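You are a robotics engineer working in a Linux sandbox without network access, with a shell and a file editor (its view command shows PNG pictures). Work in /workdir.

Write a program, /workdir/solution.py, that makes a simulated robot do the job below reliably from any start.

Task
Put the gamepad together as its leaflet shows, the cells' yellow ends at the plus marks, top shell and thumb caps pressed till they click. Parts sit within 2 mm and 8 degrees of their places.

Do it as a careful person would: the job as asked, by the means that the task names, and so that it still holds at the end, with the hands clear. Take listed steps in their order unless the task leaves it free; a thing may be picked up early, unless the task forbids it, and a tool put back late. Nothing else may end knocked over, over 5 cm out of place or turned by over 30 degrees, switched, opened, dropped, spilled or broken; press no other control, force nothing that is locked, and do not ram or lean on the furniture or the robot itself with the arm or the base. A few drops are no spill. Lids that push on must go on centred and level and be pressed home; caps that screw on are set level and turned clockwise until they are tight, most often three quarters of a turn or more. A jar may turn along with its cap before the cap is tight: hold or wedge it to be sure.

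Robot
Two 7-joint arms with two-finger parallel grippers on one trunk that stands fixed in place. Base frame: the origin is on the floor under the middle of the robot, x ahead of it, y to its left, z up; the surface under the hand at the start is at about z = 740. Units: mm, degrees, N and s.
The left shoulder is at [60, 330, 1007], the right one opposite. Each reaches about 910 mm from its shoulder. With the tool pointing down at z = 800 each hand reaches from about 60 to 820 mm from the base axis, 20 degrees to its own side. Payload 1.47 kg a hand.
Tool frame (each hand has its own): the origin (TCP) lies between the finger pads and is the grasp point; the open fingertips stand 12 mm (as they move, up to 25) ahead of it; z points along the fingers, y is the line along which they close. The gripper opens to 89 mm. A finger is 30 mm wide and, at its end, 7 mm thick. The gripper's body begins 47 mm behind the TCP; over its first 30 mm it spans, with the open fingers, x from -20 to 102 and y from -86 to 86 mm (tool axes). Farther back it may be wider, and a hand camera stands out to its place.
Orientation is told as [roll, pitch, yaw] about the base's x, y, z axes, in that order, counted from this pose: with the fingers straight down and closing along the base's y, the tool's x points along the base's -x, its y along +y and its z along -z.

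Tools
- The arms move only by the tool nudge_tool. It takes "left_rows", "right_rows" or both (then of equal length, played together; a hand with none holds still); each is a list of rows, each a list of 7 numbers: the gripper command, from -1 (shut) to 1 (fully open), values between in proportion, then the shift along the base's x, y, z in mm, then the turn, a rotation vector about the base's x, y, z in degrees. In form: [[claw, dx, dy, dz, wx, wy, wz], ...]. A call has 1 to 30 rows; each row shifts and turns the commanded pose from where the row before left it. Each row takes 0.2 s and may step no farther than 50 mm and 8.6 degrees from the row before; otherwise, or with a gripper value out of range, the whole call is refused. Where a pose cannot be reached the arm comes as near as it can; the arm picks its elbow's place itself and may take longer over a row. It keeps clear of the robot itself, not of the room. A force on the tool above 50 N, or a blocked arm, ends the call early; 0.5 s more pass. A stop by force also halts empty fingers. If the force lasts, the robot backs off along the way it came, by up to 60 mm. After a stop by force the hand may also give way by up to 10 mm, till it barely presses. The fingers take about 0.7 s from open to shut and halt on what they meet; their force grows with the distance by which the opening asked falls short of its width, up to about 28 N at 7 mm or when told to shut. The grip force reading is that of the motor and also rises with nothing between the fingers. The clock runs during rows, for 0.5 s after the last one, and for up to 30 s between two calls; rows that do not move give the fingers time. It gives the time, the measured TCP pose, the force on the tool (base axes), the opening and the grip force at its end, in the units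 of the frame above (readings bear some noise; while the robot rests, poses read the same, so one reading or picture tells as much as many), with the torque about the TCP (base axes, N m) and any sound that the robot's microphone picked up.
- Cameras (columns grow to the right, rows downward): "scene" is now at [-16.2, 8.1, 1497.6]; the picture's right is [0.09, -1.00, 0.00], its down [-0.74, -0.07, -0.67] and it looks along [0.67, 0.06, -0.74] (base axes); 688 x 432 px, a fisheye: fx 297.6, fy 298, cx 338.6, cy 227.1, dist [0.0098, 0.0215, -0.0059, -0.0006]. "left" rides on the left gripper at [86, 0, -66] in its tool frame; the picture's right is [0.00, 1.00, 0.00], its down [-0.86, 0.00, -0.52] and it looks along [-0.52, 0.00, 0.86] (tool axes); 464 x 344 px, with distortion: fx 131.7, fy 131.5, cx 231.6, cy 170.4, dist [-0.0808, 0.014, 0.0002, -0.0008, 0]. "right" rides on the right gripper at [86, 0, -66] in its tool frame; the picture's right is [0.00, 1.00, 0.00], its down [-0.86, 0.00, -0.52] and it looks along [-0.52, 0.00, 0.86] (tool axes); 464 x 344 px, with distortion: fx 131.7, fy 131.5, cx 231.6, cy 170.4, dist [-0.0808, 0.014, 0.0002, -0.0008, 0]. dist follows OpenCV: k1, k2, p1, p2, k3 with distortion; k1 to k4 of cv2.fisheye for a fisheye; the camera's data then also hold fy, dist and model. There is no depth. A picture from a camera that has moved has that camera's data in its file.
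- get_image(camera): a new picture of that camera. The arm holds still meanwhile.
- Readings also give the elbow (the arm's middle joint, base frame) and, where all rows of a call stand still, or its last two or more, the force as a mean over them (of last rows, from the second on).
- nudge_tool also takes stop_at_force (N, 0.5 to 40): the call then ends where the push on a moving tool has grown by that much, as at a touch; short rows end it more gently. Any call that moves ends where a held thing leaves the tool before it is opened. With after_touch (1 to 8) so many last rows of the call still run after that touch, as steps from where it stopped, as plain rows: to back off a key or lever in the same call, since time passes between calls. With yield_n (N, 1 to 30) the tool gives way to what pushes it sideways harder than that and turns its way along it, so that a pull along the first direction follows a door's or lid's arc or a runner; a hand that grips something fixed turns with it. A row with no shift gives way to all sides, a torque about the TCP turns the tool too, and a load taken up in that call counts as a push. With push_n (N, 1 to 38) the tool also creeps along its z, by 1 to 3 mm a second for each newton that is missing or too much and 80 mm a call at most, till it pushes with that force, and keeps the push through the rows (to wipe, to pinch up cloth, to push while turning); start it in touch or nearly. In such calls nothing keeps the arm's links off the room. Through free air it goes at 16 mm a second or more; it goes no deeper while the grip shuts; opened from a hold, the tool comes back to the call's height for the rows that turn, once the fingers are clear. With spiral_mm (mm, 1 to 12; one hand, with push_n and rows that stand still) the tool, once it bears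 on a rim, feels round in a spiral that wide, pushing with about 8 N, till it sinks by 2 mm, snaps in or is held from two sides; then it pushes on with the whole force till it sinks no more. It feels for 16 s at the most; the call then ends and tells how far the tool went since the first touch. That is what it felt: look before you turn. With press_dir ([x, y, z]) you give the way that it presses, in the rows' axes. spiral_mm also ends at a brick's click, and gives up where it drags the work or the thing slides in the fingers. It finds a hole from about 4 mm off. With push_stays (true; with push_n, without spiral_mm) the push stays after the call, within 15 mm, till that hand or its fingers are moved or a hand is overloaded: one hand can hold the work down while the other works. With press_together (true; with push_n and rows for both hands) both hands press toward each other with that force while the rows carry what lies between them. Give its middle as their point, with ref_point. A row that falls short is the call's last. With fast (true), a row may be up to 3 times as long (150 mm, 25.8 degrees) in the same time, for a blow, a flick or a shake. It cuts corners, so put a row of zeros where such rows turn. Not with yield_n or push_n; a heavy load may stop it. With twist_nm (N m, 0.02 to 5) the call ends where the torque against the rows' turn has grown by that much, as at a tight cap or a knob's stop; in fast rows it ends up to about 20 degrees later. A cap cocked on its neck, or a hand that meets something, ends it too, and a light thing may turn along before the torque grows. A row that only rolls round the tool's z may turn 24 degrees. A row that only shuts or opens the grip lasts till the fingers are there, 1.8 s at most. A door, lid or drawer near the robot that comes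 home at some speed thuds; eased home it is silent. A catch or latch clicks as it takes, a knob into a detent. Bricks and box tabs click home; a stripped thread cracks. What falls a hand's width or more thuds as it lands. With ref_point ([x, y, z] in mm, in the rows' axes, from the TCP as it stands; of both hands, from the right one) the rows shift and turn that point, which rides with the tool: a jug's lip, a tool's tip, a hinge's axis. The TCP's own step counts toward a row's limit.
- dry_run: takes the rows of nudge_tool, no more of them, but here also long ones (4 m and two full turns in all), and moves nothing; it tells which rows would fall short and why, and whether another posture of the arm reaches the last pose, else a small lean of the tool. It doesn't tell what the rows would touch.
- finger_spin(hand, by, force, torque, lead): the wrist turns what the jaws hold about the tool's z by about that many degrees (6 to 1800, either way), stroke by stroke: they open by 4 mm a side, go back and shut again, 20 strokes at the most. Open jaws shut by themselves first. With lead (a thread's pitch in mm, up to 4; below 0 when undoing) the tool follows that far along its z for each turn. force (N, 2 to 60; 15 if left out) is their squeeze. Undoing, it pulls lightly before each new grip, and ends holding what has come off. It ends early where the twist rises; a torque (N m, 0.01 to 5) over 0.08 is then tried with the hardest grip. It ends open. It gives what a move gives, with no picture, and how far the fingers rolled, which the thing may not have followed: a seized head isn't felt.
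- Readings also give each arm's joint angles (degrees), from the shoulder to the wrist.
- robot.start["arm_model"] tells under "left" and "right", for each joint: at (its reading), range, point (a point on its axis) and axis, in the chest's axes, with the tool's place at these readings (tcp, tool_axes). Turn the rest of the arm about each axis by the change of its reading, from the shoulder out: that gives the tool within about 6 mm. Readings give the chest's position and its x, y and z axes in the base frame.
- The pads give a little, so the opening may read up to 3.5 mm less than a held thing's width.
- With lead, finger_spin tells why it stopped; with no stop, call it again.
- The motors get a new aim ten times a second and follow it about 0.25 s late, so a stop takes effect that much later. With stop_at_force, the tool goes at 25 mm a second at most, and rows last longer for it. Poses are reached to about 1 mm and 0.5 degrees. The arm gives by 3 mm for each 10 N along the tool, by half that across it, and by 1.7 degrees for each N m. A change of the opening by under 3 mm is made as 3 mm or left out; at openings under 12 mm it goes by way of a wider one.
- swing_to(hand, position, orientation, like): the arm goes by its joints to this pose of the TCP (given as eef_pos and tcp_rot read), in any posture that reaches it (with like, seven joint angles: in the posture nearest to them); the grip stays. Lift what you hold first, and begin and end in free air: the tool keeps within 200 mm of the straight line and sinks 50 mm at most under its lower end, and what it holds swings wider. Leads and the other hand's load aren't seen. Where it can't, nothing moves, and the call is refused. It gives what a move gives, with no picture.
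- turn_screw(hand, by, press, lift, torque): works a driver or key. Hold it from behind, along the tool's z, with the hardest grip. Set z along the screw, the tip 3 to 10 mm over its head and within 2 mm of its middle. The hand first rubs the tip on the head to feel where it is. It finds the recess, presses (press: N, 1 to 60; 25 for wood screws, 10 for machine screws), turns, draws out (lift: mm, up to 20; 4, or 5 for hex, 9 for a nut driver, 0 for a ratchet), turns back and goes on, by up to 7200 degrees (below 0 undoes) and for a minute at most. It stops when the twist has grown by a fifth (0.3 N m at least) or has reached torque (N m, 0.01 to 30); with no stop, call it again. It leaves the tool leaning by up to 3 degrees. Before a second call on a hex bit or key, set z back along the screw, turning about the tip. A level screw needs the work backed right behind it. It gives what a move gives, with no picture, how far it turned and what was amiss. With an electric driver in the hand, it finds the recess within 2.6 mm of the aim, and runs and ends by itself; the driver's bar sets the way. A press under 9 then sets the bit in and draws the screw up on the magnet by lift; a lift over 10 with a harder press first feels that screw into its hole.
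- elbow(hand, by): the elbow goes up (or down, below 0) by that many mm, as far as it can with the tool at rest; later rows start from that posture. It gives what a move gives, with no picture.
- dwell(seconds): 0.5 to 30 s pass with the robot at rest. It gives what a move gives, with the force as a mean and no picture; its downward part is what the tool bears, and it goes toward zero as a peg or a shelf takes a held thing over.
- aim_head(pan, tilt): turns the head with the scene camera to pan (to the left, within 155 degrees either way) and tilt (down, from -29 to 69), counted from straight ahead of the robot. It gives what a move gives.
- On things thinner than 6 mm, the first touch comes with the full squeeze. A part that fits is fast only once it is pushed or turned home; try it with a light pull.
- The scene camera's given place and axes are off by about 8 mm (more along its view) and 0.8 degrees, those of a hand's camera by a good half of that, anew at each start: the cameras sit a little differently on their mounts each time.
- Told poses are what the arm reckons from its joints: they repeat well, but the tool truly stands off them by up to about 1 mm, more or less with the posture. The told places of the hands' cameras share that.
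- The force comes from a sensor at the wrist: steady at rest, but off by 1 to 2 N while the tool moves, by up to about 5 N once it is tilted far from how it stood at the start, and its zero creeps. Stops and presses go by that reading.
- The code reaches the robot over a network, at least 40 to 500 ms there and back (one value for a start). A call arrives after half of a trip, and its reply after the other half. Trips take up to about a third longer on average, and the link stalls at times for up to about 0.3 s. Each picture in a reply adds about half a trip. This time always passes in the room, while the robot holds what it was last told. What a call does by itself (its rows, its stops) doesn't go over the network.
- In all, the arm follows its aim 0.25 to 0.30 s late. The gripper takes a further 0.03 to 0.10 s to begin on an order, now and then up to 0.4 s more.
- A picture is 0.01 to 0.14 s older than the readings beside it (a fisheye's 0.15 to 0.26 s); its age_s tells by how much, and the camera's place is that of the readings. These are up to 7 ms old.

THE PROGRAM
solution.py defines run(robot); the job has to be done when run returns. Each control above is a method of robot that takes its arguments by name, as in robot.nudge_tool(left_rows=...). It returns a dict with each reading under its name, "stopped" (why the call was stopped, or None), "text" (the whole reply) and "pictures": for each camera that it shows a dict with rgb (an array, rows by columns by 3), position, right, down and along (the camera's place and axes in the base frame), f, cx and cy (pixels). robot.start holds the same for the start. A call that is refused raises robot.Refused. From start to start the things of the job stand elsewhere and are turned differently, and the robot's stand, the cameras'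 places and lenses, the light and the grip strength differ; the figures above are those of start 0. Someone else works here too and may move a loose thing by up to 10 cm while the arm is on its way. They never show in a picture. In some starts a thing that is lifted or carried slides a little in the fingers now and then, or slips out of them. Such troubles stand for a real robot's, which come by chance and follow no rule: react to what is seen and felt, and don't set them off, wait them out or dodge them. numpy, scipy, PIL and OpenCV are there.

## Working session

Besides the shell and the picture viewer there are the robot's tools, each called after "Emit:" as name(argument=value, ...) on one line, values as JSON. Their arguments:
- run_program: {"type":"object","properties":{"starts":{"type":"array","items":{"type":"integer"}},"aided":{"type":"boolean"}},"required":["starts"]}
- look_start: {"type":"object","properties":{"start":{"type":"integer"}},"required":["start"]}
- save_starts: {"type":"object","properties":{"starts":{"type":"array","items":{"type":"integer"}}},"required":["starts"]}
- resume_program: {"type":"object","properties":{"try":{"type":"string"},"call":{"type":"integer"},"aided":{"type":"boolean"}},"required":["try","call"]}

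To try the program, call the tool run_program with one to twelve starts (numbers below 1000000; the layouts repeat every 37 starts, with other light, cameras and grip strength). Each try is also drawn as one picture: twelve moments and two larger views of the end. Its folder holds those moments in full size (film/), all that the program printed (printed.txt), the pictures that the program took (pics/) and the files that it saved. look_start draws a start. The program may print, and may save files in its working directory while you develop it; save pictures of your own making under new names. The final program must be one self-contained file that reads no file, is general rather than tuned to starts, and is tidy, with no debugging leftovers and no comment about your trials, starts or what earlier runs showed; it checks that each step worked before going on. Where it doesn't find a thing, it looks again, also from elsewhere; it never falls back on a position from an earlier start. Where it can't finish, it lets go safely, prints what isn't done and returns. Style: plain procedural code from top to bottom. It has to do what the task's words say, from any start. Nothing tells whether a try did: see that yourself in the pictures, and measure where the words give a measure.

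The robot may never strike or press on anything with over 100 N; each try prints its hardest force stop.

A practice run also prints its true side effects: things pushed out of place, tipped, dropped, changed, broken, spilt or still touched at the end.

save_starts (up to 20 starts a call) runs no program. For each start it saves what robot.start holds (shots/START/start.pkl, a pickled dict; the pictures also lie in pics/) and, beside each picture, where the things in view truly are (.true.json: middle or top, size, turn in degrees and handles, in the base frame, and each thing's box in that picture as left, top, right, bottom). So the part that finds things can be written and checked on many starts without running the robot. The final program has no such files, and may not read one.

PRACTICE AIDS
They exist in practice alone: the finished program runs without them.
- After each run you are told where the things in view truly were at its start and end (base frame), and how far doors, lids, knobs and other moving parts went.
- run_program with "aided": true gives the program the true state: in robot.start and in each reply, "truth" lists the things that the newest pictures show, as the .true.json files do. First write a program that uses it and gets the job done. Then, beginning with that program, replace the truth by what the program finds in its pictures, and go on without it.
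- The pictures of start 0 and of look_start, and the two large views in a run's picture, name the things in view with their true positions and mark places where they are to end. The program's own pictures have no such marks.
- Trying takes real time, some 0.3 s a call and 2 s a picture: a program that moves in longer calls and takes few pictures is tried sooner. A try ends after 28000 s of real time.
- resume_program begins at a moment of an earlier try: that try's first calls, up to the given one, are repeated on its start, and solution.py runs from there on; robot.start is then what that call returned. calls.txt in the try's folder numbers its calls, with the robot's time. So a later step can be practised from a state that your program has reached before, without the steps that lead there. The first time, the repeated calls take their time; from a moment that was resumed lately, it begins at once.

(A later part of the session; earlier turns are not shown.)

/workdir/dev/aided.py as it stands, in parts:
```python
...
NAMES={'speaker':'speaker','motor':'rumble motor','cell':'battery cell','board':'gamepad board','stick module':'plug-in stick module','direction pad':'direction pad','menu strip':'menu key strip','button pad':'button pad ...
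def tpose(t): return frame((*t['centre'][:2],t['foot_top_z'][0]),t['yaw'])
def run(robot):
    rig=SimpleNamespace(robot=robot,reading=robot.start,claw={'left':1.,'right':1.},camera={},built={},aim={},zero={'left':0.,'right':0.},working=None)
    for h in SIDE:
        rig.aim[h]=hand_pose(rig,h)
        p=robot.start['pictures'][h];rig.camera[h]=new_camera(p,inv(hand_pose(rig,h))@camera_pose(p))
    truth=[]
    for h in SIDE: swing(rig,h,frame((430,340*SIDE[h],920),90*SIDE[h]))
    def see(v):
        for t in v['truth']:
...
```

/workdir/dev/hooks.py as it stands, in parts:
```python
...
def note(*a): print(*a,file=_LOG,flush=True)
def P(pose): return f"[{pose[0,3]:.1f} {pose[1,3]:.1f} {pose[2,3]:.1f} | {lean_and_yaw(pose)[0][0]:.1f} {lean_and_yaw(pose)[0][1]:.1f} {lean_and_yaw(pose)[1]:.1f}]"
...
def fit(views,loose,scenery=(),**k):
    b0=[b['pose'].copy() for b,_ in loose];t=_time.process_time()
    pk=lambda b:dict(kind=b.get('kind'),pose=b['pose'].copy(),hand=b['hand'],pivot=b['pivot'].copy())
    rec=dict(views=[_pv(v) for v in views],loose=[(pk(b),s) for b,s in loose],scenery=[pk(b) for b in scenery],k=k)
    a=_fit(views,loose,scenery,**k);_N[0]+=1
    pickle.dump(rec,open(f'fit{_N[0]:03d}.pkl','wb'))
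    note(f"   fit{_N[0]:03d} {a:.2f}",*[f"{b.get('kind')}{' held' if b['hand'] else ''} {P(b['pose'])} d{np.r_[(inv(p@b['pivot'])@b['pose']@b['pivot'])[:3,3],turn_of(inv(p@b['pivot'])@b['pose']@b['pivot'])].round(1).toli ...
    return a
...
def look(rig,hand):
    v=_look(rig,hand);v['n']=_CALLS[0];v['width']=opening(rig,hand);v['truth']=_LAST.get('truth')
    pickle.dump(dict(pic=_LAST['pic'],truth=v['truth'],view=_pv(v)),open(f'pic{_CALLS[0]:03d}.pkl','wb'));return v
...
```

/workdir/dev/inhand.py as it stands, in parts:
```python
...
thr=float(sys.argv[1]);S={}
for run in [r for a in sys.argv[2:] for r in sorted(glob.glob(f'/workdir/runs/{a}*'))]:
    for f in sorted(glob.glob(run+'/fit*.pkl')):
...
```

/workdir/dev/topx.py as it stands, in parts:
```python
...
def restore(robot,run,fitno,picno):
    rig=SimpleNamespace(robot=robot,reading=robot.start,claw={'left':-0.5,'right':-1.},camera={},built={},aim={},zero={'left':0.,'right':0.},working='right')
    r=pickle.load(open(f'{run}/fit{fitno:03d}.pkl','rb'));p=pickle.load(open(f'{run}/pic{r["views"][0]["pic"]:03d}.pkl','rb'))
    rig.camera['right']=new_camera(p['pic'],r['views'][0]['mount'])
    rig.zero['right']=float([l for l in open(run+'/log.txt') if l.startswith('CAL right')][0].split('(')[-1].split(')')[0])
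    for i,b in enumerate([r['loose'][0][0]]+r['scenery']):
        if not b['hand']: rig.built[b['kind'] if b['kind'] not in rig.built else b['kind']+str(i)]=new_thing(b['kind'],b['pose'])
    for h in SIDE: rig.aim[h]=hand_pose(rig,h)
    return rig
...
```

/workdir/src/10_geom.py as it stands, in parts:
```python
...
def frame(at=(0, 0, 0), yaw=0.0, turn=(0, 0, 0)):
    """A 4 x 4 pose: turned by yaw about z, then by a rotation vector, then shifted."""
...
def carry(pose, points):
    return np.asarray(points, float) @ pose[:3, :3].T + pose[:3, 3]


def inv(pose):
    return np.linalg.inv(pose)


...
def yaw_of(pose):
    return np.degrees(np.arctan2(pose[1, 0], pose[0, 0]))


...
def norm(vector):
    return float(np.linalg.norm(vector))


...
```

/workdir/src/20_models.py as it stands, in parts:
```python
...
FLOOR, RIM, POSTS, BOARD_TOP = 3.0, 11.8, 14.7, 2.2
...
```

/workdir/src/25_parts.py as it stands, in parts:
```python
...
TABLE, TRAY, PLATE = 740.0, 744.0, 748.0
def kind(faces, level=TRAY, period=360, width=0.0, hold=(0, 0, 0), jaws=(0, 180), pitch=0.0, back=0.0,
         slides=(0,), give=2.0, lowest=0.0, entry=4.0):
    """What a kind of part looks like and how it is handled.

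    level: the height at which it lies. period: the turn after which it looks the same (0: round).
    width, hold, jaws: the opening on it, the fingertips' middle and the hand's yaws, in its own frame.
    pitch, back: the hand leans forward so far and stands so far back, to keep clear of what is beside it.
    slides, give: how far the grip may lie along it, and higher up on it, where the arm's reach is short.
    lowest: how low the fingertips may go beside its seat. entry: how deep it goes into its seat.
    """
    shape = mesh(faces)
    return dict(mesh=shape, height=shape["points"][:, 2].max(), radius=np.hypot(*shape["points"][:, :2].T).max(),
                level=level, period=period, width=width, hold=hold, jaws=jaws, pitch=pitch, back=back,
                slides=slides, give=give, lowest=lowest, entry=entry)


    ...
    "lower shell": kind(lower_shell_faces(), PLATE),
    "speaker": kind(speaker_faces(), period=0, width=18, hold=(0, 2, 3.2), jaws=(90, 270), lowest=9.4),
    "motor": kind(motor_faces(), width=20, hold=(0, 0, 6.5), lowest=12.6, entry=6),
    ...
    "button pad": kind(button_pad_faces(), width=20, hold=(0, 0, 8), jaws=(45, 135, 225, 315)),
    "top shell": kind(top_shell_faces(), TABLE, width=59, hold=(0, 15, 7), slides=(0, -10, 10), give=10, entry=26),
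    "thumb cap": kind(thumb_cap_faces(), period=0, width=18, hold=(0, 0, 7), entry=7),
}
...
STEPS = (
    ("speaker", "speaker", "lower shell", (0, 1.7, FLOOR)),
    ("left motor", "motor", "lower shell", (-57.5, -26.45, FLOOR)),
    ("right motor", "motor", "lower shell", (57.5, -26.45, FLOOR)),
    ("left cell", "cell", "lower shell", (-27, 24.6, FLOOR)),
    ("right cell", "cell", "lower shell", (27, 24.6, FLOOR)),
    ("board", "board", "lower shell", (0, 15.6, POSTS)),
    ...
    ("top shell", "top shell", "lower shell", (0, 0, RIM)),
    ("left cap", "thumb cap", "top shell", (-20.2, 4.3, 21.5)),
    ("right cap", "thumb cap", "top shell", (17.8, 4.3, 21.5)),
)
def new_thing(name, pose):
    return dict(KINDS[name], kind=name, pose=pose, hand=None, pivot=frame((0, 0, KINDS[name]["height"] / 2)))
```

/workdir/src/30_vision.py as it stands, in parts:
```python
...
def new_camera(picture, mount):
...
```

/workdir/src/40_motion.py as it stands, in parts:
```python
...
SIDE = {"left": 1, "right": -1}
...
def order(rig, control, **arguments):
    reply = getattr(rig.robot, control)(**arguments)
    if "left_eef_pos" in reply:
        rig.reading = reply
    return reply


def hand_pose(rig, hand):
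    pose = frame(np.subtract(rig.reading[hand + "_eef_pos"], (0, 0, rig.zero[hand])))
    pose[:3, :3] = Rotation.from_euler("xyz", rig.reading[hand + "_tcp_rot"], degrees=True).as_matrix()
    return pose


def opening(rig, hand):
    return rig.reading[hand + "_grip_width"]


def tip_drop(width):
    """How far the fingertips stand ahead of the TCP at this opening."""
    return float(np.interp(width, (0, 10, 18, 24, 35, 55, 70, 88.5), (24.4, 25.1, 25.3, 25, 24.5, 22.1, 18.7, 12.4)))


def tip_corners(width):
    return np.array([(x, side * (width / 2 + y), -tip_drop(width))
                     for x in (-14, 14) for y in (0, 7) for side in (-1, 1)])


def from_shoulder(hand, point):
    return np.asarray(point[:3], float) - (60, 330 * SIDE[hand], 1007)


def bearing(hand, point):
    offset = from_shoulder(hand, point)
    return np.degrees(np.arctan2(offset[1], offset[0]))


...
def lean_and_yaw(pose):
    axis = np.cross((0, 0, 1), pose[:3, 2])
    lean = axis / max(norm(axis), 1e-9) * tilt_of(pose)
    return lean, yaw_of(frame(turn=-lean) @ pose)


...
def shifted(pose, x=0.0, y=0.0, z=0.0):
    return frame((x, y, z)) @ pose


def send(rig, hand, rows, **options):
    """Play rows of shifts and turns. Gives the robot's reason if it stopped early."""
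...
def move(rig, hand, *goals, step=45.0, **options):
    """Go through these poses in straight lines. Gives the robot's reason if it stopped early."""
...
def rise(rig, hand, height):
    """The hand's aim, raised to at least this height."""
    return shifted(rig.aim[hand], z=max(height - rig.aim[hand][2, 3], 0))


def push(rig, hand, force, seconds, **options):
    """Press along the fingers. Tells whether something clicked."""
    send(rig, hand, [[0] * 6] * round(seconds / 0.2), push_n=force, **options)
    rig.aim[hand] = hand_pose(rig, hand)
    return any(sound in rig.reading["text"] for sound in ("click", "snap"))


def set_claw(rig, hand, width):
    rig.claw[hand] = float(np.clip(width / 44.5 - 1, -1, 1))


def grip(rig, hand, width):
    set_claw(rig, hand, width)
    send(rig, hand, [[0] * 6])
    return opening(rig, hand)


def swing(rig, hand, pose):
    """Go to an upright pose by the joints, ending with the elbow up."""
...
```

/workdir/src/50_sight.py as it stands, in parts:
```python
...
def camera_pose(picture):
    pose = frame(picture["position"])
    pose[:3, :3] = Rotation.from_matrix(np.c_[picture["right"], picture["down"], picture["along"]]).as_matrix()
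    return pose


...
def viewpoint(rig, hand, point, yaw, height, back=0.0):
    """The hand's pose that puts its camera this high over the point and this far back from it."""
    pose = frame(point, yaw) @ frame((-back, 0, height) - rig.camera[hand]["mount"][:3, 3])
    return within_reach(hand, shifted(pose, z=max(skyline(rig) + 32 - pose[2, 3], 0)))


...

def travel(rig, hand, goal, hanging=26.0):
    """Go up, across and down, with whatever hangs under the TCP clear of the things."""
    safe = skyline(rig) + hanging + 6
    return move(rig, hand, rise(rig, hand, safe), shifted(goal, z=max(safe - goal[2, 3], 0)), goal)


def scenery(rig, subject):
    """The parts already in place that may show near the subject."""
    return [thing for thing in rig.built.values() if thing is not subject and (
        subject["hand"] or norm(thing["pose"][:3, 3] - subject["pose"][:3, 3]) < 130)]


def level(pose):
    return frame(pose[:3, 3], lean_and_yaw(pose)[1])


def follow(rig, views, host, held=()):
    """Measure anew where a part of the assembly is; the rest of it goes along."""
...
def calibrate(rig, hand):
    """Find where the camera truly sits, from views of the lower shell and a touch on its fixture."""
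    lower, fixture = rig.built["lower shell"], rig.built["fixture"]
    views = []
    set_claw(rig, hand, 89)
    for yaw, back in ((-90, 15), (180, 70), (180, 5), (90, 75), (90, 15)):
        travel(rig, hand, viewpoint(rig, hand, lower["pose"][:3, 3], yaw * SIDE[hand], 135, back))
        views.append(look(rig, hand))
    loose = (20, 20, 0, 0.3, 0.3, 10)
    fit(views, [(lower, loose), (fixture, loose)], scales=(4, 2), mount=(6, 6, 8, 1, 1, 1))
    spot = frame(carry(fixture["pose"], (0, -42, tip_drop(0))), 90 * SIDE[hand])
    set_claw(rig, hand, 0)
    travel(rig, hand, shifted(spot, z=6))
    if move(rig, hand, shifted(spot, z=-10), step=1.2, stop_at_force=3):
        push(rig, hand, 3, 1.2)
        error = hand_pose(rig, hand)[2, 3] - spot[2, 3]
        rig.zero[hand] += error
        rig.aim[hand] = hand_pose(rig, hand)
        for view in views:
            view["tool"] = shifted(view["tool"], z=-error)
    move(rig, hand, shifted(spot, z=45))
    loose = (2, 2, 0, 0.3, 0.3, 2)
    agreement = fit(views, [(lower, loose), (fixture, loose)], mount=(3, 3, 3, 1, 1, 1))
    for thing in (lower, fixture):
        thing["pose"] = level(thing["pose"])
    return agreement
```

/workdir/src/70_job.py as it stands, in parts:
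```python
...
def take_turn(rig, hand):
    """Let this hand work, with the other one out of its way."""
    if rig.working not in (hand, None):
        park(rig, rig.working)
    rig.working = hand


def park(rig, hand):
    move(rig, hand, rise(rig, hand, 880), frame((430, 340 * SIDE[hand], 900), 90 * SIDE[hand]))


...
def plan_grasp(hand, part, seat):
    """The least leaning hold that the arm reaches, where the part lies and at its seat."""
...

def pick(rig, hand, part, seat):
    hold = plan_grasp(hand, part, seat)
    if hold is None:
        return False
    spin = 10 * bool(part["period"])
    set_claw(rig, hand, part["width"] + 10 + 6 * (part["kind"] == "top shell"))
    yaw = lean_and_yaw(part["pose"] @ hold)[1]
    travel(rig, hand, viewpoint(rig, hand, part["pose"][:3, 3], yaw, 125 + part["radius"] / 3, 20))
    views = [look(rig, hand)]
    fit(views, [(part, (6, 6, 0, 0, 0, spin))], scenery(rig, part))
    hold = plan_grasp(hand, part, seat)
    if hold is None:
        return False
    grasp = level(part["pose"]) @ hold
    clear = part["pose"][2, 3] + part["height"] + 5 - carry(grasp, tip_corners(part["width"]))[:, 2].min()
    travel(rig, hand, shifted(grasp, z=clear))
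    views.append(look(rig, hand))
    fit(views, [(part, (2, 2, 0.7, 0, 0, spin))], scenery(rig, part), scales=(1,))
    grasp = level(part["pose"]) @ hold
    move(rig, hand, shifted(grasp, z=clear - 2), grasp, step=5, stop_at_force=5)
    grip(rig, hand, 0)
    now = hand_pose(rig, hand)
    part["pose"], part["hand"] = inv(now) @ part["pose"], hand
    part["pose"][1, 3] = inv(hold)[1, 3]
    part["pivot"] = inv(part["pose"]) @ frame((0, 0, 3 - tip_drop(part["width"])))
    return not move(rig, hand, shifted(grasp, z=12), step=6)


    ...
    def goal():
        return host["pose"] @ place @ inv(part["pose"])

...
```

```bash
cd /workdir && export OMP_NUM_THREADS=1 && python3 - <<'E'
s=open('src/70_job.py').read()
a=s.index('def pick(')
s=s[:a]+'''def holding(rig, hand, part):
    return abs(opening(rig, hand) - part["width"]) < 4 + part["width"] / 20


def pick(rig, hand, part, seat):
    """Look at the part from above and from close by, and lift it. Tells whether the hand holds it."""
    hold = plan_grasp(hand, part, seat)
    if hold is None:
        return False
    spin = 10 * bool(part["period"])
    set_claw(rig, hand, part["width"] * 1.1 + 9)
    yaw = lean_and_yaw(part["pose"] @ hold)[1]
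    travel(rig, hand, viewpoint(rig, hand, part["pose"][:3, 3], yaw, 125 + part["radius"] / 3, 20))
    views = [look(rig, hand)]
    fit(views, [(part, (6, 6, 0, 0, 0, spin))], scenery(rig, part))
    hold = plan_grasp(hand, part, seat)
    if hold is None:
        return False
    grasp = level(part["pose"]) @ hold
    clear = part["pose"][2, 3] + part["height"] + 5 - carry(grasp, tip_corners(part["width"]))[:, 2].min()
    travel(rig, hand, shifted(grasp, z=clear))
    views.append(look(rig, hand))
    fit(views, [(part, (2, 2, 0.2, 0, 0, spin))], scenery(rig, part), scales=(1,))
    grasp = level(part["pose"]) @ hold
    if move(rig, hand, shifted(grasp, z=clear - 2), grasp, step=4, stop_at_force=5):
        return False
    grip(rig, hand, 0)
    if not holding(rig, hand, part):
        return False
    part["pose"], part["hand"] = inv(hand_pose(rig, hand)) @ part["pose"], hand
    part["pose"][1, 3] = inv(hold)[1, 3]
    part["pivot"] = inv(part["pose"]) @ frame((0, 0, 3 - tip_drop(part["width"])))
    move(rig, hand, shifted(grasp, z=12), step=6)
    return holding(rig, hand, part)


def release(rig, hand, part):
    """Open the fingers a little and draw them out upward."""
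    if part["hand"]:
        part["pose"], part["hand"] = hand_pose(rig, hand) @ part["pose"], None
        part["pivot"] = frame((0, 0, part["height"] / 2))
    grip(rig, hand, opening(rig, hand) + 5)
    move(rig, hand, shifted(rig.aim[hand], z=28), step=10)


def next_offset(missed, play):
    """The likeliest place of the seat, given the offsets at which the part didn't go in."""
    spots = np.mgrid[-4:4:33j, -4:4:33j].reshape(2, -1).T * play
    chance = np.exp(-(spots ** 2).sum(1) / (5 * play ** 2))
    for miss in missed:
        chance *= 1 - 0.9 * np.exp(-((spots - miss) ** 2).sum(1) / play ** 2)
    return spots[chance.argmax()]


def insert(rig, hand, part, host, place):
    """Lower the part into its seat. Where it bears on a rim instead, lift it and try a little aside."""
    hanging = -min(carry(part["pose"], part["mesh"]["points"])[:, 2].min(), -26)
    for _ in range(3):
        travel(rig, hand, shifted(host["pose"] @ place @ inv(part["pose"]), z=part["entry"] + 8), hanging, 22)
        if not holding(rig, hand, part):
            return False
        views = [look(rig, hand)]
        follow(rig, views, rig.built.get("top shell", host), [part])
        if "top shell" in rig.built:
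            fit(views, [(host, (0.6, 0.6, 0, 0, 0, 0))], [*scenery(rig, host), part], scales=(1,))
        fit(views, [(part, (0.4, 0.3, 0.4, 1, 1.5, 2 * bool(part["period"])))], scenery(rig, part))
        target, missed = host["pose"] @ place @ inv(part["pose"]), []
        tips = carry(inv(host["pose"]) @ target, tip_corners(part["width"]))[:, 2].min()
        above, lowest = part["entry"], max(part["lowest"] - tips, -1.2) if part["lowest"] else -1.2
        for _ in range(round(4 / part["play"])):
            aside = shifted(target, *next_offset(missed, part["play"]))
            start = max(above, lowest) + 2.5
            move(rig, hand, rise(rig, hand, target[2, 3] + start), shifted(aside, z=start), step=4)
            move(rig, hand, shifted(aside, z=lowest), step=0.7 + above / 25, stop_at_force=3)
            *miss, above = hand_pose(rig, hand)[:3, 3] - target[:3, 3]
            note("   TOUCH", np.round(miss, 1), round(above, 1), round(lowest, 1))
            if not holding(rig, hand, part):
                return False
            if above < max(part["proud"], lowest + 1):
                return True
            missed.append(miss)
    return False


def inspect(rig, hand, part, seat):
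    """Look at the part from two sides. Tells whether it lies at its seat."""
    views = [look(rig, hand)]
    yaw = lean_and_yaw(rig.aim[hand])[1]
    travel(rig, hand, viewpoint(rig, hand, seat[:3, 3], yaw, 125 + part["radius"] / 3, 10))
    views.append(look(rig, hand))
    part["pose"] = seat.copy()
    fit(views, [(part, (2, 2, 1, 2, 2, 4 * bool(part["period"])))], scenery(rig, part))
    error = inv(seat) @ part["pose"]
    return norm(carry(error, part["pivot"][:3, 3])[:2]) < 3.5 and abs(yaw_of(error)) < 7


def press_home(rig, hand, part, seat):
    """Feel with the shut fingertips whether the part is down, and press it down if it isn't.

    The arm yields outward under load, so each push leans inward. Strokes to the sides free a caught edge.
    """
    spot = frame(carry(seat, (*part["hold"][:2], part["height"] + tip_drop(0))), 90 * SIDE[hand])
    force, rig.clicked = part["snap"] or 5, False
    set_claw(rig, hand, 0)
    travel(rig, hand, shifted(spot, z=8))
    if not move(rig, hand, shifted(spot, z=-4), step=0.9, stop_at_force=3):
        return False
    outward = np.radians(bearing(hand, spot[:3, 3]))
    for turn in (None, 180, 90, 270, 0, 135, 225, 45, 315):
        note("   PROBE", round(hand_pose(rig, hand)[2, 3] - spot[2, 3], 1))
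        if rig.clicked if part["snap"] else hand_pose(rig, hand)[2, 3] - spot[2, 3] < 1.4:
            return True
        lean = -0.13 * force * np.array([np.cos(outward), np.sin(outward)])
        stroke = np.zeros(2) if turn is None else (1.2 + force / 10) * np.array(
            [np.cos(outward + np.radians(turn)), np.sin(outward + np.radians(turn))])
        push(rig, hand, force, [lean / 5] * 5 + [stroke / 4] * 4 + [-stroke / 4] * 2)
        move(rig, hand, shifted(spot, z=hand_pose(rig, hand)[2, 3] - spot[2, 3] + 3), step=2)
        move(rig, hand, shifted(spot, z=-4), step=0.9, stop_at_force=3)
    return False


def put_in(rig, kind, host, place):
    """Fetch a part of this kind and seat it, anew if need be. Gives the part, or None."""
    last = None
    for _ in range(6):
        part = locate(rig, kind, last)
        if part is None:
            break
        hand = min(SIDE, key=lambda hand: norm(from_shoulder(hand, part["pose"][:3, 3])))
        take_turn(rig, hand)
        origin = part["pose"]
        seated = pick(rig, hand, part, host["pose"] @ place) and insert(rig, hand, part, host, place)
        note("   SEATED", seated, hand)
        release(rig, hand, part)
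        seat = host["pose"] @ place
        if seated and inspect(rig, hand, part, seat) and press_home(rig, hand, part, seat):
            move(rig, hand, shifted(rig.aim[hand], z=15), step=8)
            part["pose"] = shifted(level(part["pose"]), z=seat[2, 3] - part["pose"][2, 3])
            return part
        last = part["pose"][:3, 3]
    return None
'''
open('src/70_job.py','w').write(s)

s=open('src/25_parts.py').read()
s=s.replace("give=2.0, lowest=0.0, entry=4.0):","give=2.0, lowest=0.0, entry=4.0, play=0.8, proud=2.4, snap=0.0):")
s=s.replace("""entry: how deep it goes into its seat.
""","""entry: how deep it goes into its seat.
    play: its room there. proud: how high it may stand before it is pressed. snap: the force that it clicks at.
""").replace("lowest=lowest, entry=entry)","lowest=lowest, entry=entry, play=play, proud=proud, snap=snap)")
s=s.replace("hold=(0, 2, 3.2)","hold=(0, 2, 2.8)").replace("give=10, entry=26)","give=10,\n                      entry=26, proud=3.8, snap=22)").replace("hold=(0, 0, 7), entry=7)","hold=(0, 0, 7), entry=7.5, play=0.45,\n                      proud=4, snap=18)")
s=s.replace("(-27, 24.6, FLOOR)","(-27.4, 24.6, FLOOR)").replace("(27, 24.6, FLOOR)","(26.6, 24.6, FLOOR)")
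s=s.replace('"top shell", (-20.2, 4.3, 21.5)','"left stick", (-0.7, 0, 16.4)').replace('"top shell", (17.8, 4.3, 21.5)','"right stick", (-0.7, 0, 16.4)')
open('src/25_parts.py','w').write(s)

s=open('src/40_motion.py').read()
s=s.replace('''        rig.reading = reply
''','''        rig.reading = reply
    for line in reply["text"].splitlines():
        if line.startswith("heard"):
            rig.clicked = (rig.clicked or "snap" in line or "click" in line) and "pop" not in line
''')
a=s.index('def push(');b=s.index('def set_claw')
s=s[:a]+'''def push(rig, hand, force, shifts):
    """Press along the fingers while the hand makes these level shifts."""
    send(rig, hand, [[*shift, 0, 0, 0, 0] for shift in shifts], push_n=force)
    rig.aim[hand] = shifted(rig.aim[hand], *np.sum(shifts, 0), hand_pose(rig, hand)[2, 3] - rig.aim[hand][2, 3])


'''+s[b:]
open('src/40_motion.py','w').write(s)
s=open('src/50_sight.py').read()
s=s.replace("push(rig, hand, 3, 1.2)","push(rig, hand, 3, np.zeros((6, 2)))").replace("hanging=26.0):","hanging=26.0, step=45.0):").replace("z=max(safe - goal[2, 3], 0)), goal)","z=max(safe - goal[2, 3], 0)), goal, step=step)")
open('src/50_sight.py','w').write(s)

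s=open('dev/aided.py').read()
a=s.index('def run(robot)')
s=s[:a]+'''TRUTH=[]
def see(v):
    for t in v['truth']:
        if not any(t['name']==u['name'] and norm(np.subtract(t['centre'],u['centre']))<3 for u in TRUTH): TRUTH.append(t)
def locate(rig,kind,last):
    if last is None:
        c=sorted([t for t in TRUTH if t['name']==NAMES[kind]],key=lambda t:-t['centre'][1]);TRUTH.remove(c[0]);return new_thing(kind,tpose(c[0]))
    hand=rig.working;set_claw(rig,hand,89)
    for back in (60,0):
        travel(rig,hand,viewpoint(rig,hand,(*last[:2],TABLE),90*SIDE[hand],170,back));v=look(rig,hand)
    c=[t for t in v['truth'] if t['name']==NAMES[kind] and not any(b['kind']==kind and norm(b['pose'][:2,3]-t['centre'][:2])<5 for b in rig.built.values())]
    if not c: note('   LOST');return None
    t=min(c,key=lambda t:norm(t['centre'][:2]-last[:2]));note('   AGAIN',kind,last.round(),t['centre'],t['yaw'],'tilt',t['tilt'],t['foot_top_z'])
    return new_thing(kind,tpose(t)) if t['tilt']<20 else None
def run(robot):
    rig=SimpleNamespace(robot=robot,reading=robot.start,claw={'left':1.,'right':1.},camera={},built={},aim={},zero={'left':0.,'right':0.},working=None,clicked=False)
    for h in SIDE:
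        rig.aim[h]=hand_pose(rig,h)
        p=robot.start['pictures'][h];rig.camera[h]=new_camera(p,inv(hand_pose(rig,h))@camera_pose(p))
    for h in SIDE: swing(rig,h,frame((430,340*SIDE[h],920),90*SIDE[h]))
    for h in('right','left'):
        take_turn(rig,h)
        for y in(220,90,-40):
            travel(rig,h,viewpoint(rig,h,(640,y*SIDE[h],TABLE),90*SIDE[h],215));see(look(rig,h))
        if h=='right':
            rig.built['lower shell']=locate(rig,'lower shell',None)
            rig.built['fixture']=new_thing('fixture',rig.built['lower shell']['pose'].copy())
        m0=rig.camera[h]['mount'].copy();note('CAL',h,round(calibrate(rig,h),2),P(inv(m0)@rig.camera[h]['mount']),round(rig.zero[h],1))
    for i,(name,kd,host,pl) in enumerate(STEPS):
        note('STEP',name,'call',_CALLS[0],'t',rig.reading['time_s'],'real',round(_time.time()-_T0));dump(rig)
        part=put_in(rig,kd,rig.built[host],frame(pl))
        if part is None:
            note('FAILED',name)
            if kd in('board','top shell','stick module'): break
            continue
        rig.built[name]=part
        note('   RESULT',P(inv(rig.built[host]['pose']@frame(pl))@part['pose']),[(t['centre'],t['yaw'],t['tilt'],t['foot_top_z']) for t in _LAST['truth'] if t['name']==NAMES[kd] and norm(t['centre'][:2]-part['pose'][:2,3])<15])
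    h=rig.working;set_claw(rig,h,89)
    travel(rig,h,viewpoint(rig,h,rig.built['lower shell']['pose'][:3,3],90*SIDE[h],170));look(rig,h)
    park(rig,h)
'''
open('dev/aided.py','w').write(s)
s=open('dev/hooks.py').read()
s+='''def dump(rig):
    pickle.dump(dict(claw=rig.claw,aim=rig.aim,zero=rig.zero,working=rig.working,mount={h:c['mount'] for h,c in rig.camera.items()},built={n:(b['kind'],b['pose']) for n,b in rig.built.items()}),open(f'state{_CALLS[0]:03d}.pkl','wb'))
'''
open('dev/hooks.py','w').write(s)
E
python3 build.py hooks aided; df -h /workdir | tail -1
```

```text
/dev/vda        252G  2.1G   80G   3% /
```

Emit:
run_program(starts=[21,4,13,17,25,30], aided=true)

```text
start 21: the program ran to its end; ended at 827 s after 538 calls; force stops 0; side effects: none; picture: runs/020_start21/film.png
truly, at the start (base frame, mm): rumble motor middle [723.0, 236.0, 754.0], turned -93.0 degrees; battery cell middle [654.0, 214.0, 749.0], turned -93.0 degrees; rumble motor middle [720.0, 184.0, 754.0], turned -93.0 degrees; battery cell middle [614.0, 217.0, 749.0], turned -93.0 degrees; speaker middle [687.0, 212.0, 749.0], turned -93.0 degrees; gamepad board middle [816.0, 181.0, 755.0], turned -82.0 degrees; plug-in stick module middle [708.0, -143.0, 756.0], turned -93.0 degrees; plug-in stick module middle [705.0, -197.0, 756.0], turned -93.0 degrees; direction pad middle [586.0, -137.0, 754.0], turned -93.0 degrees; button pad middle [583.0, -191.0, 755.0], turned -93.0 degrees; menu key strip middle [645.0, -167.0, 754.0], turned -93.0 degrees; top shell middle [775.0, -11.0, 751.0], turned -89.0 degrees; red thumb cap middle [772.0, -147.0, 751.0], turned -93.0 degrees; red thumb cap middle [769.0, -199.0, 751.0], turned -93.0 degrees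; green plug middle [591.0, -275.0, 746.0], turned -180.0 degrees; yellow plug middle [634.0, -275.0, 746.0], turned -180.0 degrees
truly, at the end (base frame, mm): gamepad board middle [647.0, 31.0, 766.0], turned -90.0 degrees; plug-in stick module middle [636.0, 51.0, 776.0], turned -90.0 degrees; plug-in stick module middle [636.0, 12.0, 776.0], turned -90.0 degrees; direction pad middle [655.0, 80.0, 775.0], turned 0.0 degrees; button pad middle [655.0, -18.0, 775.0], turned -90.0 degrees; menu key strip middle [663.0, 31.0, 774.0], turned -89.0 degrees; top shell middle [631.0, 30.0, 771.0], turned -89.0 degrees; red thumb cap middle [634.0, 41.0, 789.0], turned -77.0 degrees; red thumb cap middle [635.0, 0.0, 791.0], turned -26.0 degrees; green plug middle [591.0, -275.0, 746.0], turned -180.0 degrees; yellow plug middle [634.0, -275.0, 746.0], turned -180.0 degrees; red plug middle [677.0, -275.0, 746.0], turned -180.0 degrees; inner parts tray middle [666.0, 213.0, 744.0], turned -93.0 degrees; blue plug middle [720.0, -275.0, 746.0], turned -180.0 degrees; keys tray middle [679.0, -168.0, 744.0], turned -93.0 degrees; lower shell middle [631.0, 31.0, 758.0], turned -90.0 degrees

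start 4: the program ran to its end; ended at 509 s after 299 calls; force stops 0; side effects: none; picture: runs/020_start4/film.png
truly, at the start (base frame, mm): rumble motor middle [717.0, 201.0, 754.0], turned -89.0 degrees; battery cell middle [649.0, 175.0, 749.0], turned -89.0 degrees; rumble motor middle [718.0, 149.0, 754.0], turned -89.0 degrees; battery cell middle [609.0, 174.0, 749.0], turned -89.0 degrees; speaker middle [684.0, 175.0, 749.0], turned -89.0 degrees; gamepad board middle [808.0, 189.0, 755.0], turned -80.0 degrees; plug-in stick module middle [706.0, -165.0, 756.0], turned -88.0 degrees; plug-in stick module middle [707.0, -219.0, 756.0], turned -88.0 degrees; direction pad middle [584.0, -169.0, 754.0], turned -88.0 degrees; button pad middle [586.0, -223.0, 755.0], turned -88.0 degrees; menu key strip middle [645.0, -194.0, 754.0], turned -88.0 degrees; top shell middle [768.0, -18.0, 751.0], turned -87.0 degrees; red thumb cap middle [770.0, -165.0, 751.0], turned -88.0 degrees; red thumb cap middle [771.0, -217.0, 751.0], turned -88.0 degrees; green plug middle [591.0, -325.0, 746.0], turned -180.0 degrees; yellow plug middle [634.0, -325.0, 746.0], turned -180.0 degrees
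truly, at the end (base frame, mm): rumble motor middle [604.0, 37.0, 761.0], turned -91.0 degrees; rumble motor middle [604.0, -77.0, 761.0], turned -93.0 degrees; gamepad board middle [646.0, -20.0, 766.0], turned -89.0 degrees; plug-in stick module middle [635.0, 0.0, 776.0], turned -89.0 degrees; plug-in stick module middle [635.0, -38.0, 776.0], turned -89.0 degrees; direction pad middle [654.0, 29.0, 775.0], turned 1.0 degrees; button pad middle [655.0, -68.0, 775.0], turned -89.0 degrees; menu key strip middle [663.0, -19.0, 774.0], turned -89.0 degrees; top shell middle [824.0, 31.0, 751.0], turned -84.0 degrees; red thumb cap middle [772.0, -217.0, 751.0], turned -88.0 degrees; green plug middle [591.0, -325.0, 746.0], turned -180.0 degrees; yellow plug middle [634.0, -325.0, 746.0], turned -180.0 degrees; red plug middle [677.0, -325.0, 746.0], turned -180.0 degrees; inner parts tray middle [662.0, 175.0, 744.0], turned -89.0 degrees; keys tray middle [679.0, -193.0, 744.0], turned -88.0 degrees; blue plug middle [720.0, -325.0, 746.0], turned -180.0 degrees

start 13: the program ran to its end; ended at 612 s after 383 calls; force stops 0; side effects: none; picture: runs/020_start13/film.png
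truly, at the start (base frame, mm): rumble motor middle [671.0, 193.0, 754.0], turned -108.0 degrees; battery cell middle [598.0, 189.0, 749.0], turned -108.0 degrees; rumble motor middle [655.0, 143.0, 754.0], turned -108.0 degrees; battery cell middle [560.0, 201.0, 749.0], turned -108.0 degrees; gamepad board middle [771.0, 153.0, 755.0], turned -113.0 degrees; plug-in stick module middle [650.0, -180.0, 756.0], turned -92.0 degrees; plug-in stick module middle [649.0, -234.0, 756.0], turned -92.0 degrees; direction pad middle [528.0, -176.0, 754.0], turned -92.0 degrees; button pad middle [527.0, -230.0, 755.0], turned -92.0 degrees; menu key strip middle [588.0, -205.0, 754.0], turned -92.0 degrees; top shell middle [737.0, -31.0, 751.0], turned 12.0 degrees; red thumb cap middle [713.0, -235.0, 751.0], turned -92.0 degrees; inner parts tray middle [609.0, 185.0, 744.0], turned -108.0 degrees; lower shell middle [580.0, -20.0, 758.0], turned -90.0 degrees; green plug middle [541.0, -325.0, 746.0], turned -180.0 degrees; keys tray middle [622.0, -206.0, 744.0], turned -92.0 degrees
truly, at the end (base frame, mm): rumble motor middle [554.0, 38.0, 761.0], turned -92.0 degrees; rumble motor middle [554.0, -76.0, 761.0], turned -96.0 degrees; gamepad board middle [597.0, -19.0, 766.0], turned -90.0 degrees; top shell middle [581.0, -19.0, 771.0], turned -91.0 degrees; green plug middle [541.0, -325.0, 746.0], turned -180.0 degrees; yellow plug middle [584.0, -325.0, 746.0], turned -180.0 degrees; red plug middle [627.0, -325.0, 746.0], turned -180.0 degrees; keys tray middle [621.0, -206.0, 744.0], turned -92.0 degrees; inner parts tray middle [609.0, 185.0, 744.0], turned -108.0 degrees; blue plug middle [670.0, -325.0, 746.0], turned -180.0 degrees; lower shell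 middle [581.0, -19.0, 758.0], turned -90.0 degrees; stick jig middle [788.0, -432.0, 785.0], turned -90.0 degrees; board rest middle [770.0, 154.0, 746.0], turned -113.0 degrees

start 17: the program ran to its end; ended at 626 s after 396 calls; force stops 0; side effects: none; picture: runs/020_start17/film.png
truly, at the start (base frame, mm): rumble motor middle [601.0, 306.0, 754.0], turned -93.0 degrees; battery cell middle [531.0, 284.0, 749.0], turned -93.0 degrees; rumble motor middle [598.0, 254.0, 754.0], turned -93.0 degrees; battery cell middle [491.0, 286.0, 749.0], turned -93.0 degrees; gamepad board middle [707.0, 245.0, 755.0], turned -82.0 degrees; plug-in stick module middle [652.0, -85.0, 756.0], turned -99.0 degrees; plug-in stick module middle [643.0, -139.0, 756.0], turned -99.0 degrees; direction pad middle [531.0, -67.0, 754.0], turned -99.0 degrees; button pad middle [523.0, -120.0, 755.0], turned -99.0 degrees; menu key strip middle [586.0, -102.0, 754.0], turned -99.0 degrees; top shell middle [698.0, 82.0, 751.0], turned -89.0 degrees; red thumb cap middle [715.0, -96.0, 751.0], turned -99.0 degrees; red thumb cap middle [707.0, -147.0, 751.0], turned -99.0 degrees; lock ring middle [542.0, -771.0, 773.0], turned -90.0 degrees; handheld middle [530.0, -855.0, 760.0], turned -90.0 degrees; lower shell middle [530.0, 80.0, 758.0], turned -90.0 degrees
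truly, at the end (base frame, mm): speaker middle [510.0, 197.0, 745.0], turned 48.0 degrees; gamepad board middle [547.0, 80.0, 766.0], turned -90.0 degrees; plug-in stick module middle [536.0, 100.0, 776.0], turned -90.0 degrees; plug-in stick module middle [536.0, 62.0, 776.0], turned -90.0 degrees; direction pad middle [555.0, 129.0, 775.0], turned 0.0 degrees; button pad middle [555.0, 31.0, 775.0], turned -90.0 degrees; menu key strip middle [563.0, 80.0, 774.0], turned -89.0 degrees; top shell middle [531.0, 80.0, 771.0], turned -90.0 degrees; green plug middle [491.0, -225.0, 746.0], turned 180.0 degrees; inner parts tray middle [543.0, 283.0, 744.0], turned -93.0 degrees; yellow plug middle [534.0, -225.0, 746.0], turned 180.0 degrees; red plug middle [577.0, -225.0, 746.0], turned 180.0 degrees; blue plug middle [620.0, -225.0, 746.0], turned 180.0 degrees; lower shell middle [531.0, 80.0, 758.0], turned -90.0 degrees; board rest middle [706.0, 246.0, 746.0], turned -82.0 degrees; stick jig middle [738.0, -332.0, 785.0], turned -90.0 degrees

start 25: the program ran to its end; ended at 1117 s after 617 calls; force stops 0; side effects: none; picture: runs/020_start25/film.png
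truly, at the start (base frame, mm): rumble motor middle [694.0, 120.0, 754.0], turned -95.0 degrees; battery cell middle [624.0, 100.0, 749.0], turned -95.0 degrees; rumble motor middle [690.0, 68.0, 754.0], turned -95.0 degrees; battery cell middle [584.0, 103.0, 749.0], turned -95.0 degrees; speaker middle [658.0, 97.0, 749.0], turned -95.0 degrees; gamepad board middle [783.0, 55.0, 755.0], turned -99.0 degrees; plug-in stick module middle [714.0, -266.0, 756.0], turned -89.0 degrees; plug-in stick module middle [715.0, -320.0, 756.0], turned -89.0 degrees; direction pad middle [592.0, -268.0, 754.0], turned -89.0 degrees; button pad middle [593.0, -322.0, 755.0], turned -89.0 degrees; menu key strip middle [653.0, -294.0, 754.0], turned -89.0 degrees; top shell middle [781.0, -111.0, 751.0], turned -91.0 degrees; red thumb cap middle [778.0, -265.0, 751.0], turned -89.0 degrees; red thumb cap middle [779.0, -317.0, 751.0], turned -89.0 degrees; green plug middle [591.0, -425.0, 746.0], turned -180.0 degrees; inner parts tray middle [636.0, 99.0, 744.0], turned -95.0 degrees
truly, at the end (base frame, mm): rumble motor middle [605.0, -62.0, 761.0], turned -99.0 degrees; rumble motor middle [604.0, -177.0, 761.0], turned -83.0 degrees; gamepad board middle [647.0, -120.0, 766.0], turned -90.0 degrees; button pad middle [655.0, -168.0, 775.0], turned -90.0 degrees; top shell middle [631.0, -120.0, 771.0], turned -89.0 degrees; green plug middle [591.0, -425.0, 746.0], turned -180.0 degrees; yellow plug middle [634.0, -425.0, 746.0], turned -180.0 degrees; red plug middle [677.0, -425.0, 746.0], turned -180.0 degrees; keys tray middle [687.0, -293.0, 744.0], turned -89.0 degrees; lower shell middle [631.0, -120.0, 758.0], turned -90.0 degrees; blue plug middle [720.0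, -425.0, 746.0], turned -180.0 degrees; inner parts tray middle [636.0, 99.0, 744.0], turned -95.0 degrees

start 30: the program ran to its end; ended at 675 s after 440 calls; force stops 0; side effects: none; picture: runs/020_start30/film.png
truly, at the start (base frame, mm): rumble motor middle [638.0, 319.0, 754.0], turned -95.0 degrees; battery cell middle [568.0, 299.0, 749.0], turned -95.0 degrees; rumble motor middle [634.0, 267.0, 754.0], turned -95.0 degrees; battery cell middle [528.0, 303.0, 749.0], turned -95.0 degrees; speaker middle [602.0, 296.0, 749.0], turned -95.0 degrees; gamepad board middle [723.0, 232.0, 755.0], turned -93.0 degrees; plug-in stick module middle [660.0, -86.0, 756.0], turned -94.0 degrees; plug-in stick module middle [656.0, -140.0, 756.0], turned -94.0 degrees; direction pad middle [538.0, -77.0, 754.0], turned -94.0 degrees; button pad middle [534.0, -131.0, 755.0], turned -94.0 degrees; menu key strip middle [596.0, -108.0, 754.0], turned -94.0 degrees; top shell middle [686.0, 54.0, 751.0], turned -157.0 degrees; red thumb cap middle [724.0, -92.0, 751.0], turned -94.0 degrees; red thumb cap middle [720.0, -144.0, 751.0], turned -94.0 degrees; green plug middle [491.0, -225.0, 746.0], turned -180.0 degrees; yellow plug middle [534.0, -225.0, 746.0], turned -180.0 degrees
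truly, at the end (base frame, mm): gamepad board middle [547.0, 80.0, 766.0], turned -90.0 degrees; plug-in stick module middle [536.0, 100.0, 776.0], turned -90.0 degrees; plug-in stick module middle [536.0, 62.0, 776.0], turned -90.0 degrees; direction pad middle [555.0, 130.0, 775.0], turned 0.0 degrees; button pad middle [555.0, 32.0, 775.0], turned -90.0 degrees; menu key strip middle [563.0, 81.0, 774.0], turned -90.0 degrees; top shell middle [531.0, 80.0, 771.0], turned -90.0 degrees; green plug middle [491.0, -225.0, 746.0], turned -180.0 degrees; yellow plug middle [534.0, -225.0, 746.0], turned -180.0 degrees; inner parts tray middle [580.0, 298.0, 744.0], turned -95.0 degrees; red plug middle [577.0, -225.0, 746.0], turned -180.0 degrees; blue plug middle [620.0, -225.0, 746.0], turned -180.0 degrees; lower shell middle [531.0, 80.0, 758.0], turned -90.0 degrees; stick jig middle [738.0, -332.0, 785.0], turned -90.0 degrees; keys tray middle [630.0, -111.0, 744.0], turned -94.0 degrees; board rest middle [723.0, 232.0, 746.0], turned -93.0 degrees
```

```bash
cd /workdir && cat > dev/sm.py <<'E'
# usage: sm.py runprefix  - one line per step that was not plain
import sys,glob,re
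for run in [r for a in sys.argv[1:] for r in sorted(glob.glob(f'/workdir/runs/{a}*'))]:
    print('==',run.split('/')[-1]);t=open(run+'/log.txt').read()
    plain=[]
    for blk in t.split('STEP ')[1:]:
        L=blk.split('\n');name,call=re.match(r'(.*) call (\d+)',L[0]).groups();o=[]
        for l in L[1:]:
            l=l.strip()
            if l.startswith('TOUCH'): o.append('t'+l.split()[-2])
            elif l.startswith('PROBE'): o.append('p'+l.split()[1])
            elif l.startswith(('AGAIN','FAILED','LOST','NOTE')): o.append(re.sub(r'\s+',' ',l).replace('.0,',',').replace('.0]',']'))
            elif l.startswith('SEATED False'): o.append('X')
            elif 'left the tool' in l: o.append('DROP'+l.split(' F[')[0].split('|')[0])
            elif 'heard' in l: o.append(l.split('heard:')[1].split()[0].upper())
            elif 'stopped' in l and 'touch' not in l: o.append('STOP('+l.split('hand):')[-1][:50]+')')
        if len(o)==2 and o[0][0]=='t' and o[1][0]=='p': plain.append(f'{o[0][1:]}/{o[1][1:]}')
        else: print(f' {name} c{call}:',' '.join(o)[:600])
    print(' plain',*plain)
E
python3 dev/sm.py 020
```

```text
== 020_start13
 right motor c81: t4.9 t5.4 t2.9 p-0.2
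 left cell c104: t4.0 t0.3 p-0.5
 left stick c163: t3.8 t0.1 p-0.5
 top shell c261: t3.7 p2.0 SNAP p0.9
 left cap c283: t5.2 t-0.2 p1.2 SNAP p-0.0
 right cap c307: t6.5 t6.3 t6.5 t6.4 t6.5 t6.5 t6.3 t6.4 t6.3 t6.4 t6.4 t6.3 t6.3 t6.3 t6.4 t6.4 t6.5 t6.6 t6.5 t6.5 t6.4 t6.7 t6.6 t6.4 t6.4 t6.5 t6.3 X AGAIN thumb cap [582. -36. 788.] [583, -36, 791] -88.0 tilt 30 [780, 802] FAILED right cap
 plain 4.6/0.3 4.2/0.0 -0.0/-0.4 3.2/0.1 -0.3/-0.1 -0.3/-0.4 1.0/0.5 0.4/-0.5
== 020_start17
 speaker c43: DROPc51 [551.8 189.2 803.0  X AGAIN speaker [550. 189. 775.] [567, 201, 745] 48.0 tilt 180 [740, 750] FAILED speaker
 top shell c248: t5.7 t3.7 p1.7 SNAP p0.4
 left cap c273: t5.5 t5.6 t5.7 t5.5 t5.7 t5.7 t5.6 t5.6 t5.7 t5.8 t5.8 t0.2 p0.7 SNAP p-0.3
 right cap c320: t6.5 t6.2 t6.1 t6.2 t6.2 t6.1 t6.2 t6.0 t6.1 t6.1 t6.1 t6.1 t6.0 t5.9 t6.1 t6.3 t6.4 t6.3 t6.2 t6.0 t6.1 t6.1 t6.4 t6.0 t4.8 t4.8 t4.7 X AGAIN thumb cap [535. 62. 786.] [534, 66, 792] -66.0 tilt 34 [780, 804] FAILED right cap
 plain 3.0/-0.4 4.4/-0.2 0.0/-0.3 -0.2/-0.5 4.0/0.1 0.0/-0.6 -0.2/-0.5 -1.2/-0.6 0.9/0.4 -0.6/-0.8
== 020_start21
 left motor c62: t5.5 t5.8 t4.7 t5.8 t5.4 t5.6 t5.6 t2.4 p-0.2
 left stick c173: t3.3 t0.1 p-1.1
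 button pad c252: t1.4 AGAIN button pad [656. -19. 765.] [654, -19, 775] -90.0 tilt 0 [764, 785] t-1.0 p-1.1
 top shell c293: t1.8 p1.3 SNAP p-0.1
 left cap c315: t6.7 t6.8 t6.7 t6.7 t6.7 t6.8 t6.7 t6.8 t6.6 t6.9 t6.8 t6.9 t6.9 t6.8 t6.8 t6.6 t6.8 t6.7 t6.8 t6.8 t6.9 t6.9 t6.9 t6.8 t6.7 t7.0 t6.8 X AGAIN thumb cap [636. 49. 788.] [635, 42, 790] -82.0 tilt 62 [777, 802] FAILED left cap
 right cap c388: t6.1 t6.0 t6.3 t6.1 t5.9 t6.2 t6.1 t6.0 t6.1 t6.0 t6.1 t6.0 t5.9 t6.2 t6.1 t6.1 t6.1 t6.1 t6.1 t6.0 t6.1 t6.0 t6.1 t6.2 t6.1 t6.1 t6.2 X AGAIN thumb cap [634. 13. 788.] [636, 13, 789] -97.0 tilt 0 [782, 797] t6.3 t6.4 t6.3 t6.5 t6.2 t6.2 t6.3 t6.0 t6.4 t6.2 t6.1 t6.4 t6.4 t6.3 t6.2 t6.3 t6.2 t6.0 t5.9 t5.9 t5.8 t5.7 t5.8 t5.8 t5.7 t5.8 t5.8 X AGAIN thumb cap [636. 10. 787.] [635, 0, 791] -26.0 tilt 90 [779, 804] FAILED right cap
 plain 5.0/0.0 2.4/-0.1 -0.3/-0.5 0.0/-0.2 12.3/0.0 -0.2/-0.9 -0.9/-0.7 1.7/-0.2
== 020_start25
 right motor c81: t3.8 AGAIN motor [ 605. -179. 750.] [604, -176, 761] -87.0 tilt 0 [751, 771] X AGAIN motor [ 604. -177. 751.] [605, -177, 761] -86.0 tilt 0 [751, 771] X AGAIN motor [ 605. -178. 751.] [605, -178, 761] -86.0 tilt 0 [751, 771] X AGAIN motor [ 605. -179. 751.] [605, -178, 761] -86.0 tilt 0 [751, 771] X AGAIN motor [ 605. -179. 751.] [605, -178, 761] -86.0 tilt 0 [751, 771] X FAILED right motor
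 left cell c156: t2.9 t2.1 p0.1
 right cell c178: t0.1 AGAIN cell [ 655. -147. 752.] [655, -147, 756] -89.0 tilt 0 [751, 761] t0.6 p-0.0
 board c222: t11.4 p3.0 p2.8 p2.9 p2.9 p2.9 p3.1 p3.1 p3.1 p3.1 AGAIN board [ 648. -119. 766.] [647, -120, 769] -88.0 tilt 3 [762, 776] t5.0 p0.6
 top shell c388: t10.9 t11.2 t10.7 t6.3 t7.3 t3.3 p2.0 SNAP p0.7
 left cap c422: t6.2 t6.4 t6.3 t6.5 t6.5 t6.2 t6.2 t6.4 t6.2 t6.2 t6.4 t6.1 t6.3 t6.3 t6.3 t6.2 t6.2 t6.2 t6.2 t5.9 t6.0 t6.3 t6.1 t6.1 t6.0 t6.2 t6.1 X AGAIN thumb cap [ 634. -101. 787.] [636, -100, 789] -108.0 tilt 0 [782, 797] t6.8 t6.7 t6.7 t6.8 t6.5 t6.6 t6.8 t6.6 t6.8 t6.7 t6.5 t6.7 t6.7 t6.8 t6.7 t6.6 t6.6 t6.8 t6.6 t6.5 t6.6 t6.6 t6.6 t6.7 t6.5 t6.5 t6.7 X AGAIN thumb cap [ 634. -101. 788.] [633, -107, 790] -84.0 tilt 65 [777, 803] FAILED left cap
 right cap c568: t6.3 t6.4 t6.2 t6.3 t6.2 t6.2 t6.3 t6.1 t6.1 t6.2 t6.1 t0.8 p1.1 SNAP p0.4
 plain 4.6/0.2 2.8/0.1 -0.4/-0.3 -0.5/-0.0 1.7/0.0 1.6/0.6 0.9/-0.4
== 020_start30
 right motor c81: X AGAIN motor [635. 268. 744.] [610, 286, 754] -88.0 tilt 0 [744, 764] t3.3 p0.3
 top shell c264: t1.1 p2.8 p2.7 p2.6 p2.7 p2.4 p2.8 p2.5 p2.5 p2.3 AGAIN top shell [531. 81. 763.] [531, 80, 773] -89.0 tilt 1 [761, 785] t3.6 p2.2 SNAP p0.8
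 left cap c336: t6.2 t6.0 t6.4 t6.3 t6.5 t6.3 t6.3 t6.3 t6.3 t6.5 t6.4 t6.3 t6.3 t6.3 t6.4 t6.2 t6.5 t6.3 t6.1 t6.4 t6.2 t6.1 t6.2 t6.3 t0.5 p1.0 SNAP p-0.1
 right cap c411: t6.5 t6.6 t0.8 p0.9 SNAP p-0.3
 plain 4.7/0.6 4.0/0.4 -0.1/-0.1 0.2/0.1 3.5/0.5 0.0/-0.6 -0.1/-0.5 1.0/-0.2 -1.3/0.3 -0.5/-0.7
== 020_start4
 right stick c177: t3.4 t3.7 t-0.4 p-0.6
 top shell c257: X AGAIN top shell [767. -18. 740.] [824, 31, 751] -84.0 tilt 0 [740, 762] X AGAIN top shell [824. 31. 740.] [824, 31, 751] -84.0 tilt 0 [740, 762] X AGAIN top shell [824. 31. 740.] [824, 31, 751] -84.0 tilt 0 [740, 762] X AGAIN top shell [824. 31. 740.] [824, 31, 751] -84.0 tilt 0 [740, 762] X AGAIN top shell [824. 31. 740.] [824, 31, 751] -84.0 tilt 0 [740, 762] X FAILED top shell
 plain 5.0/0.3 2.8/-0.2 3.1/-0.2 -0.2/-0.2 -0.2/-0.3 3.0/0.2 0.5/-0.3 1.6/-0.3 -1.0/0.3 1.4/-0.5
```

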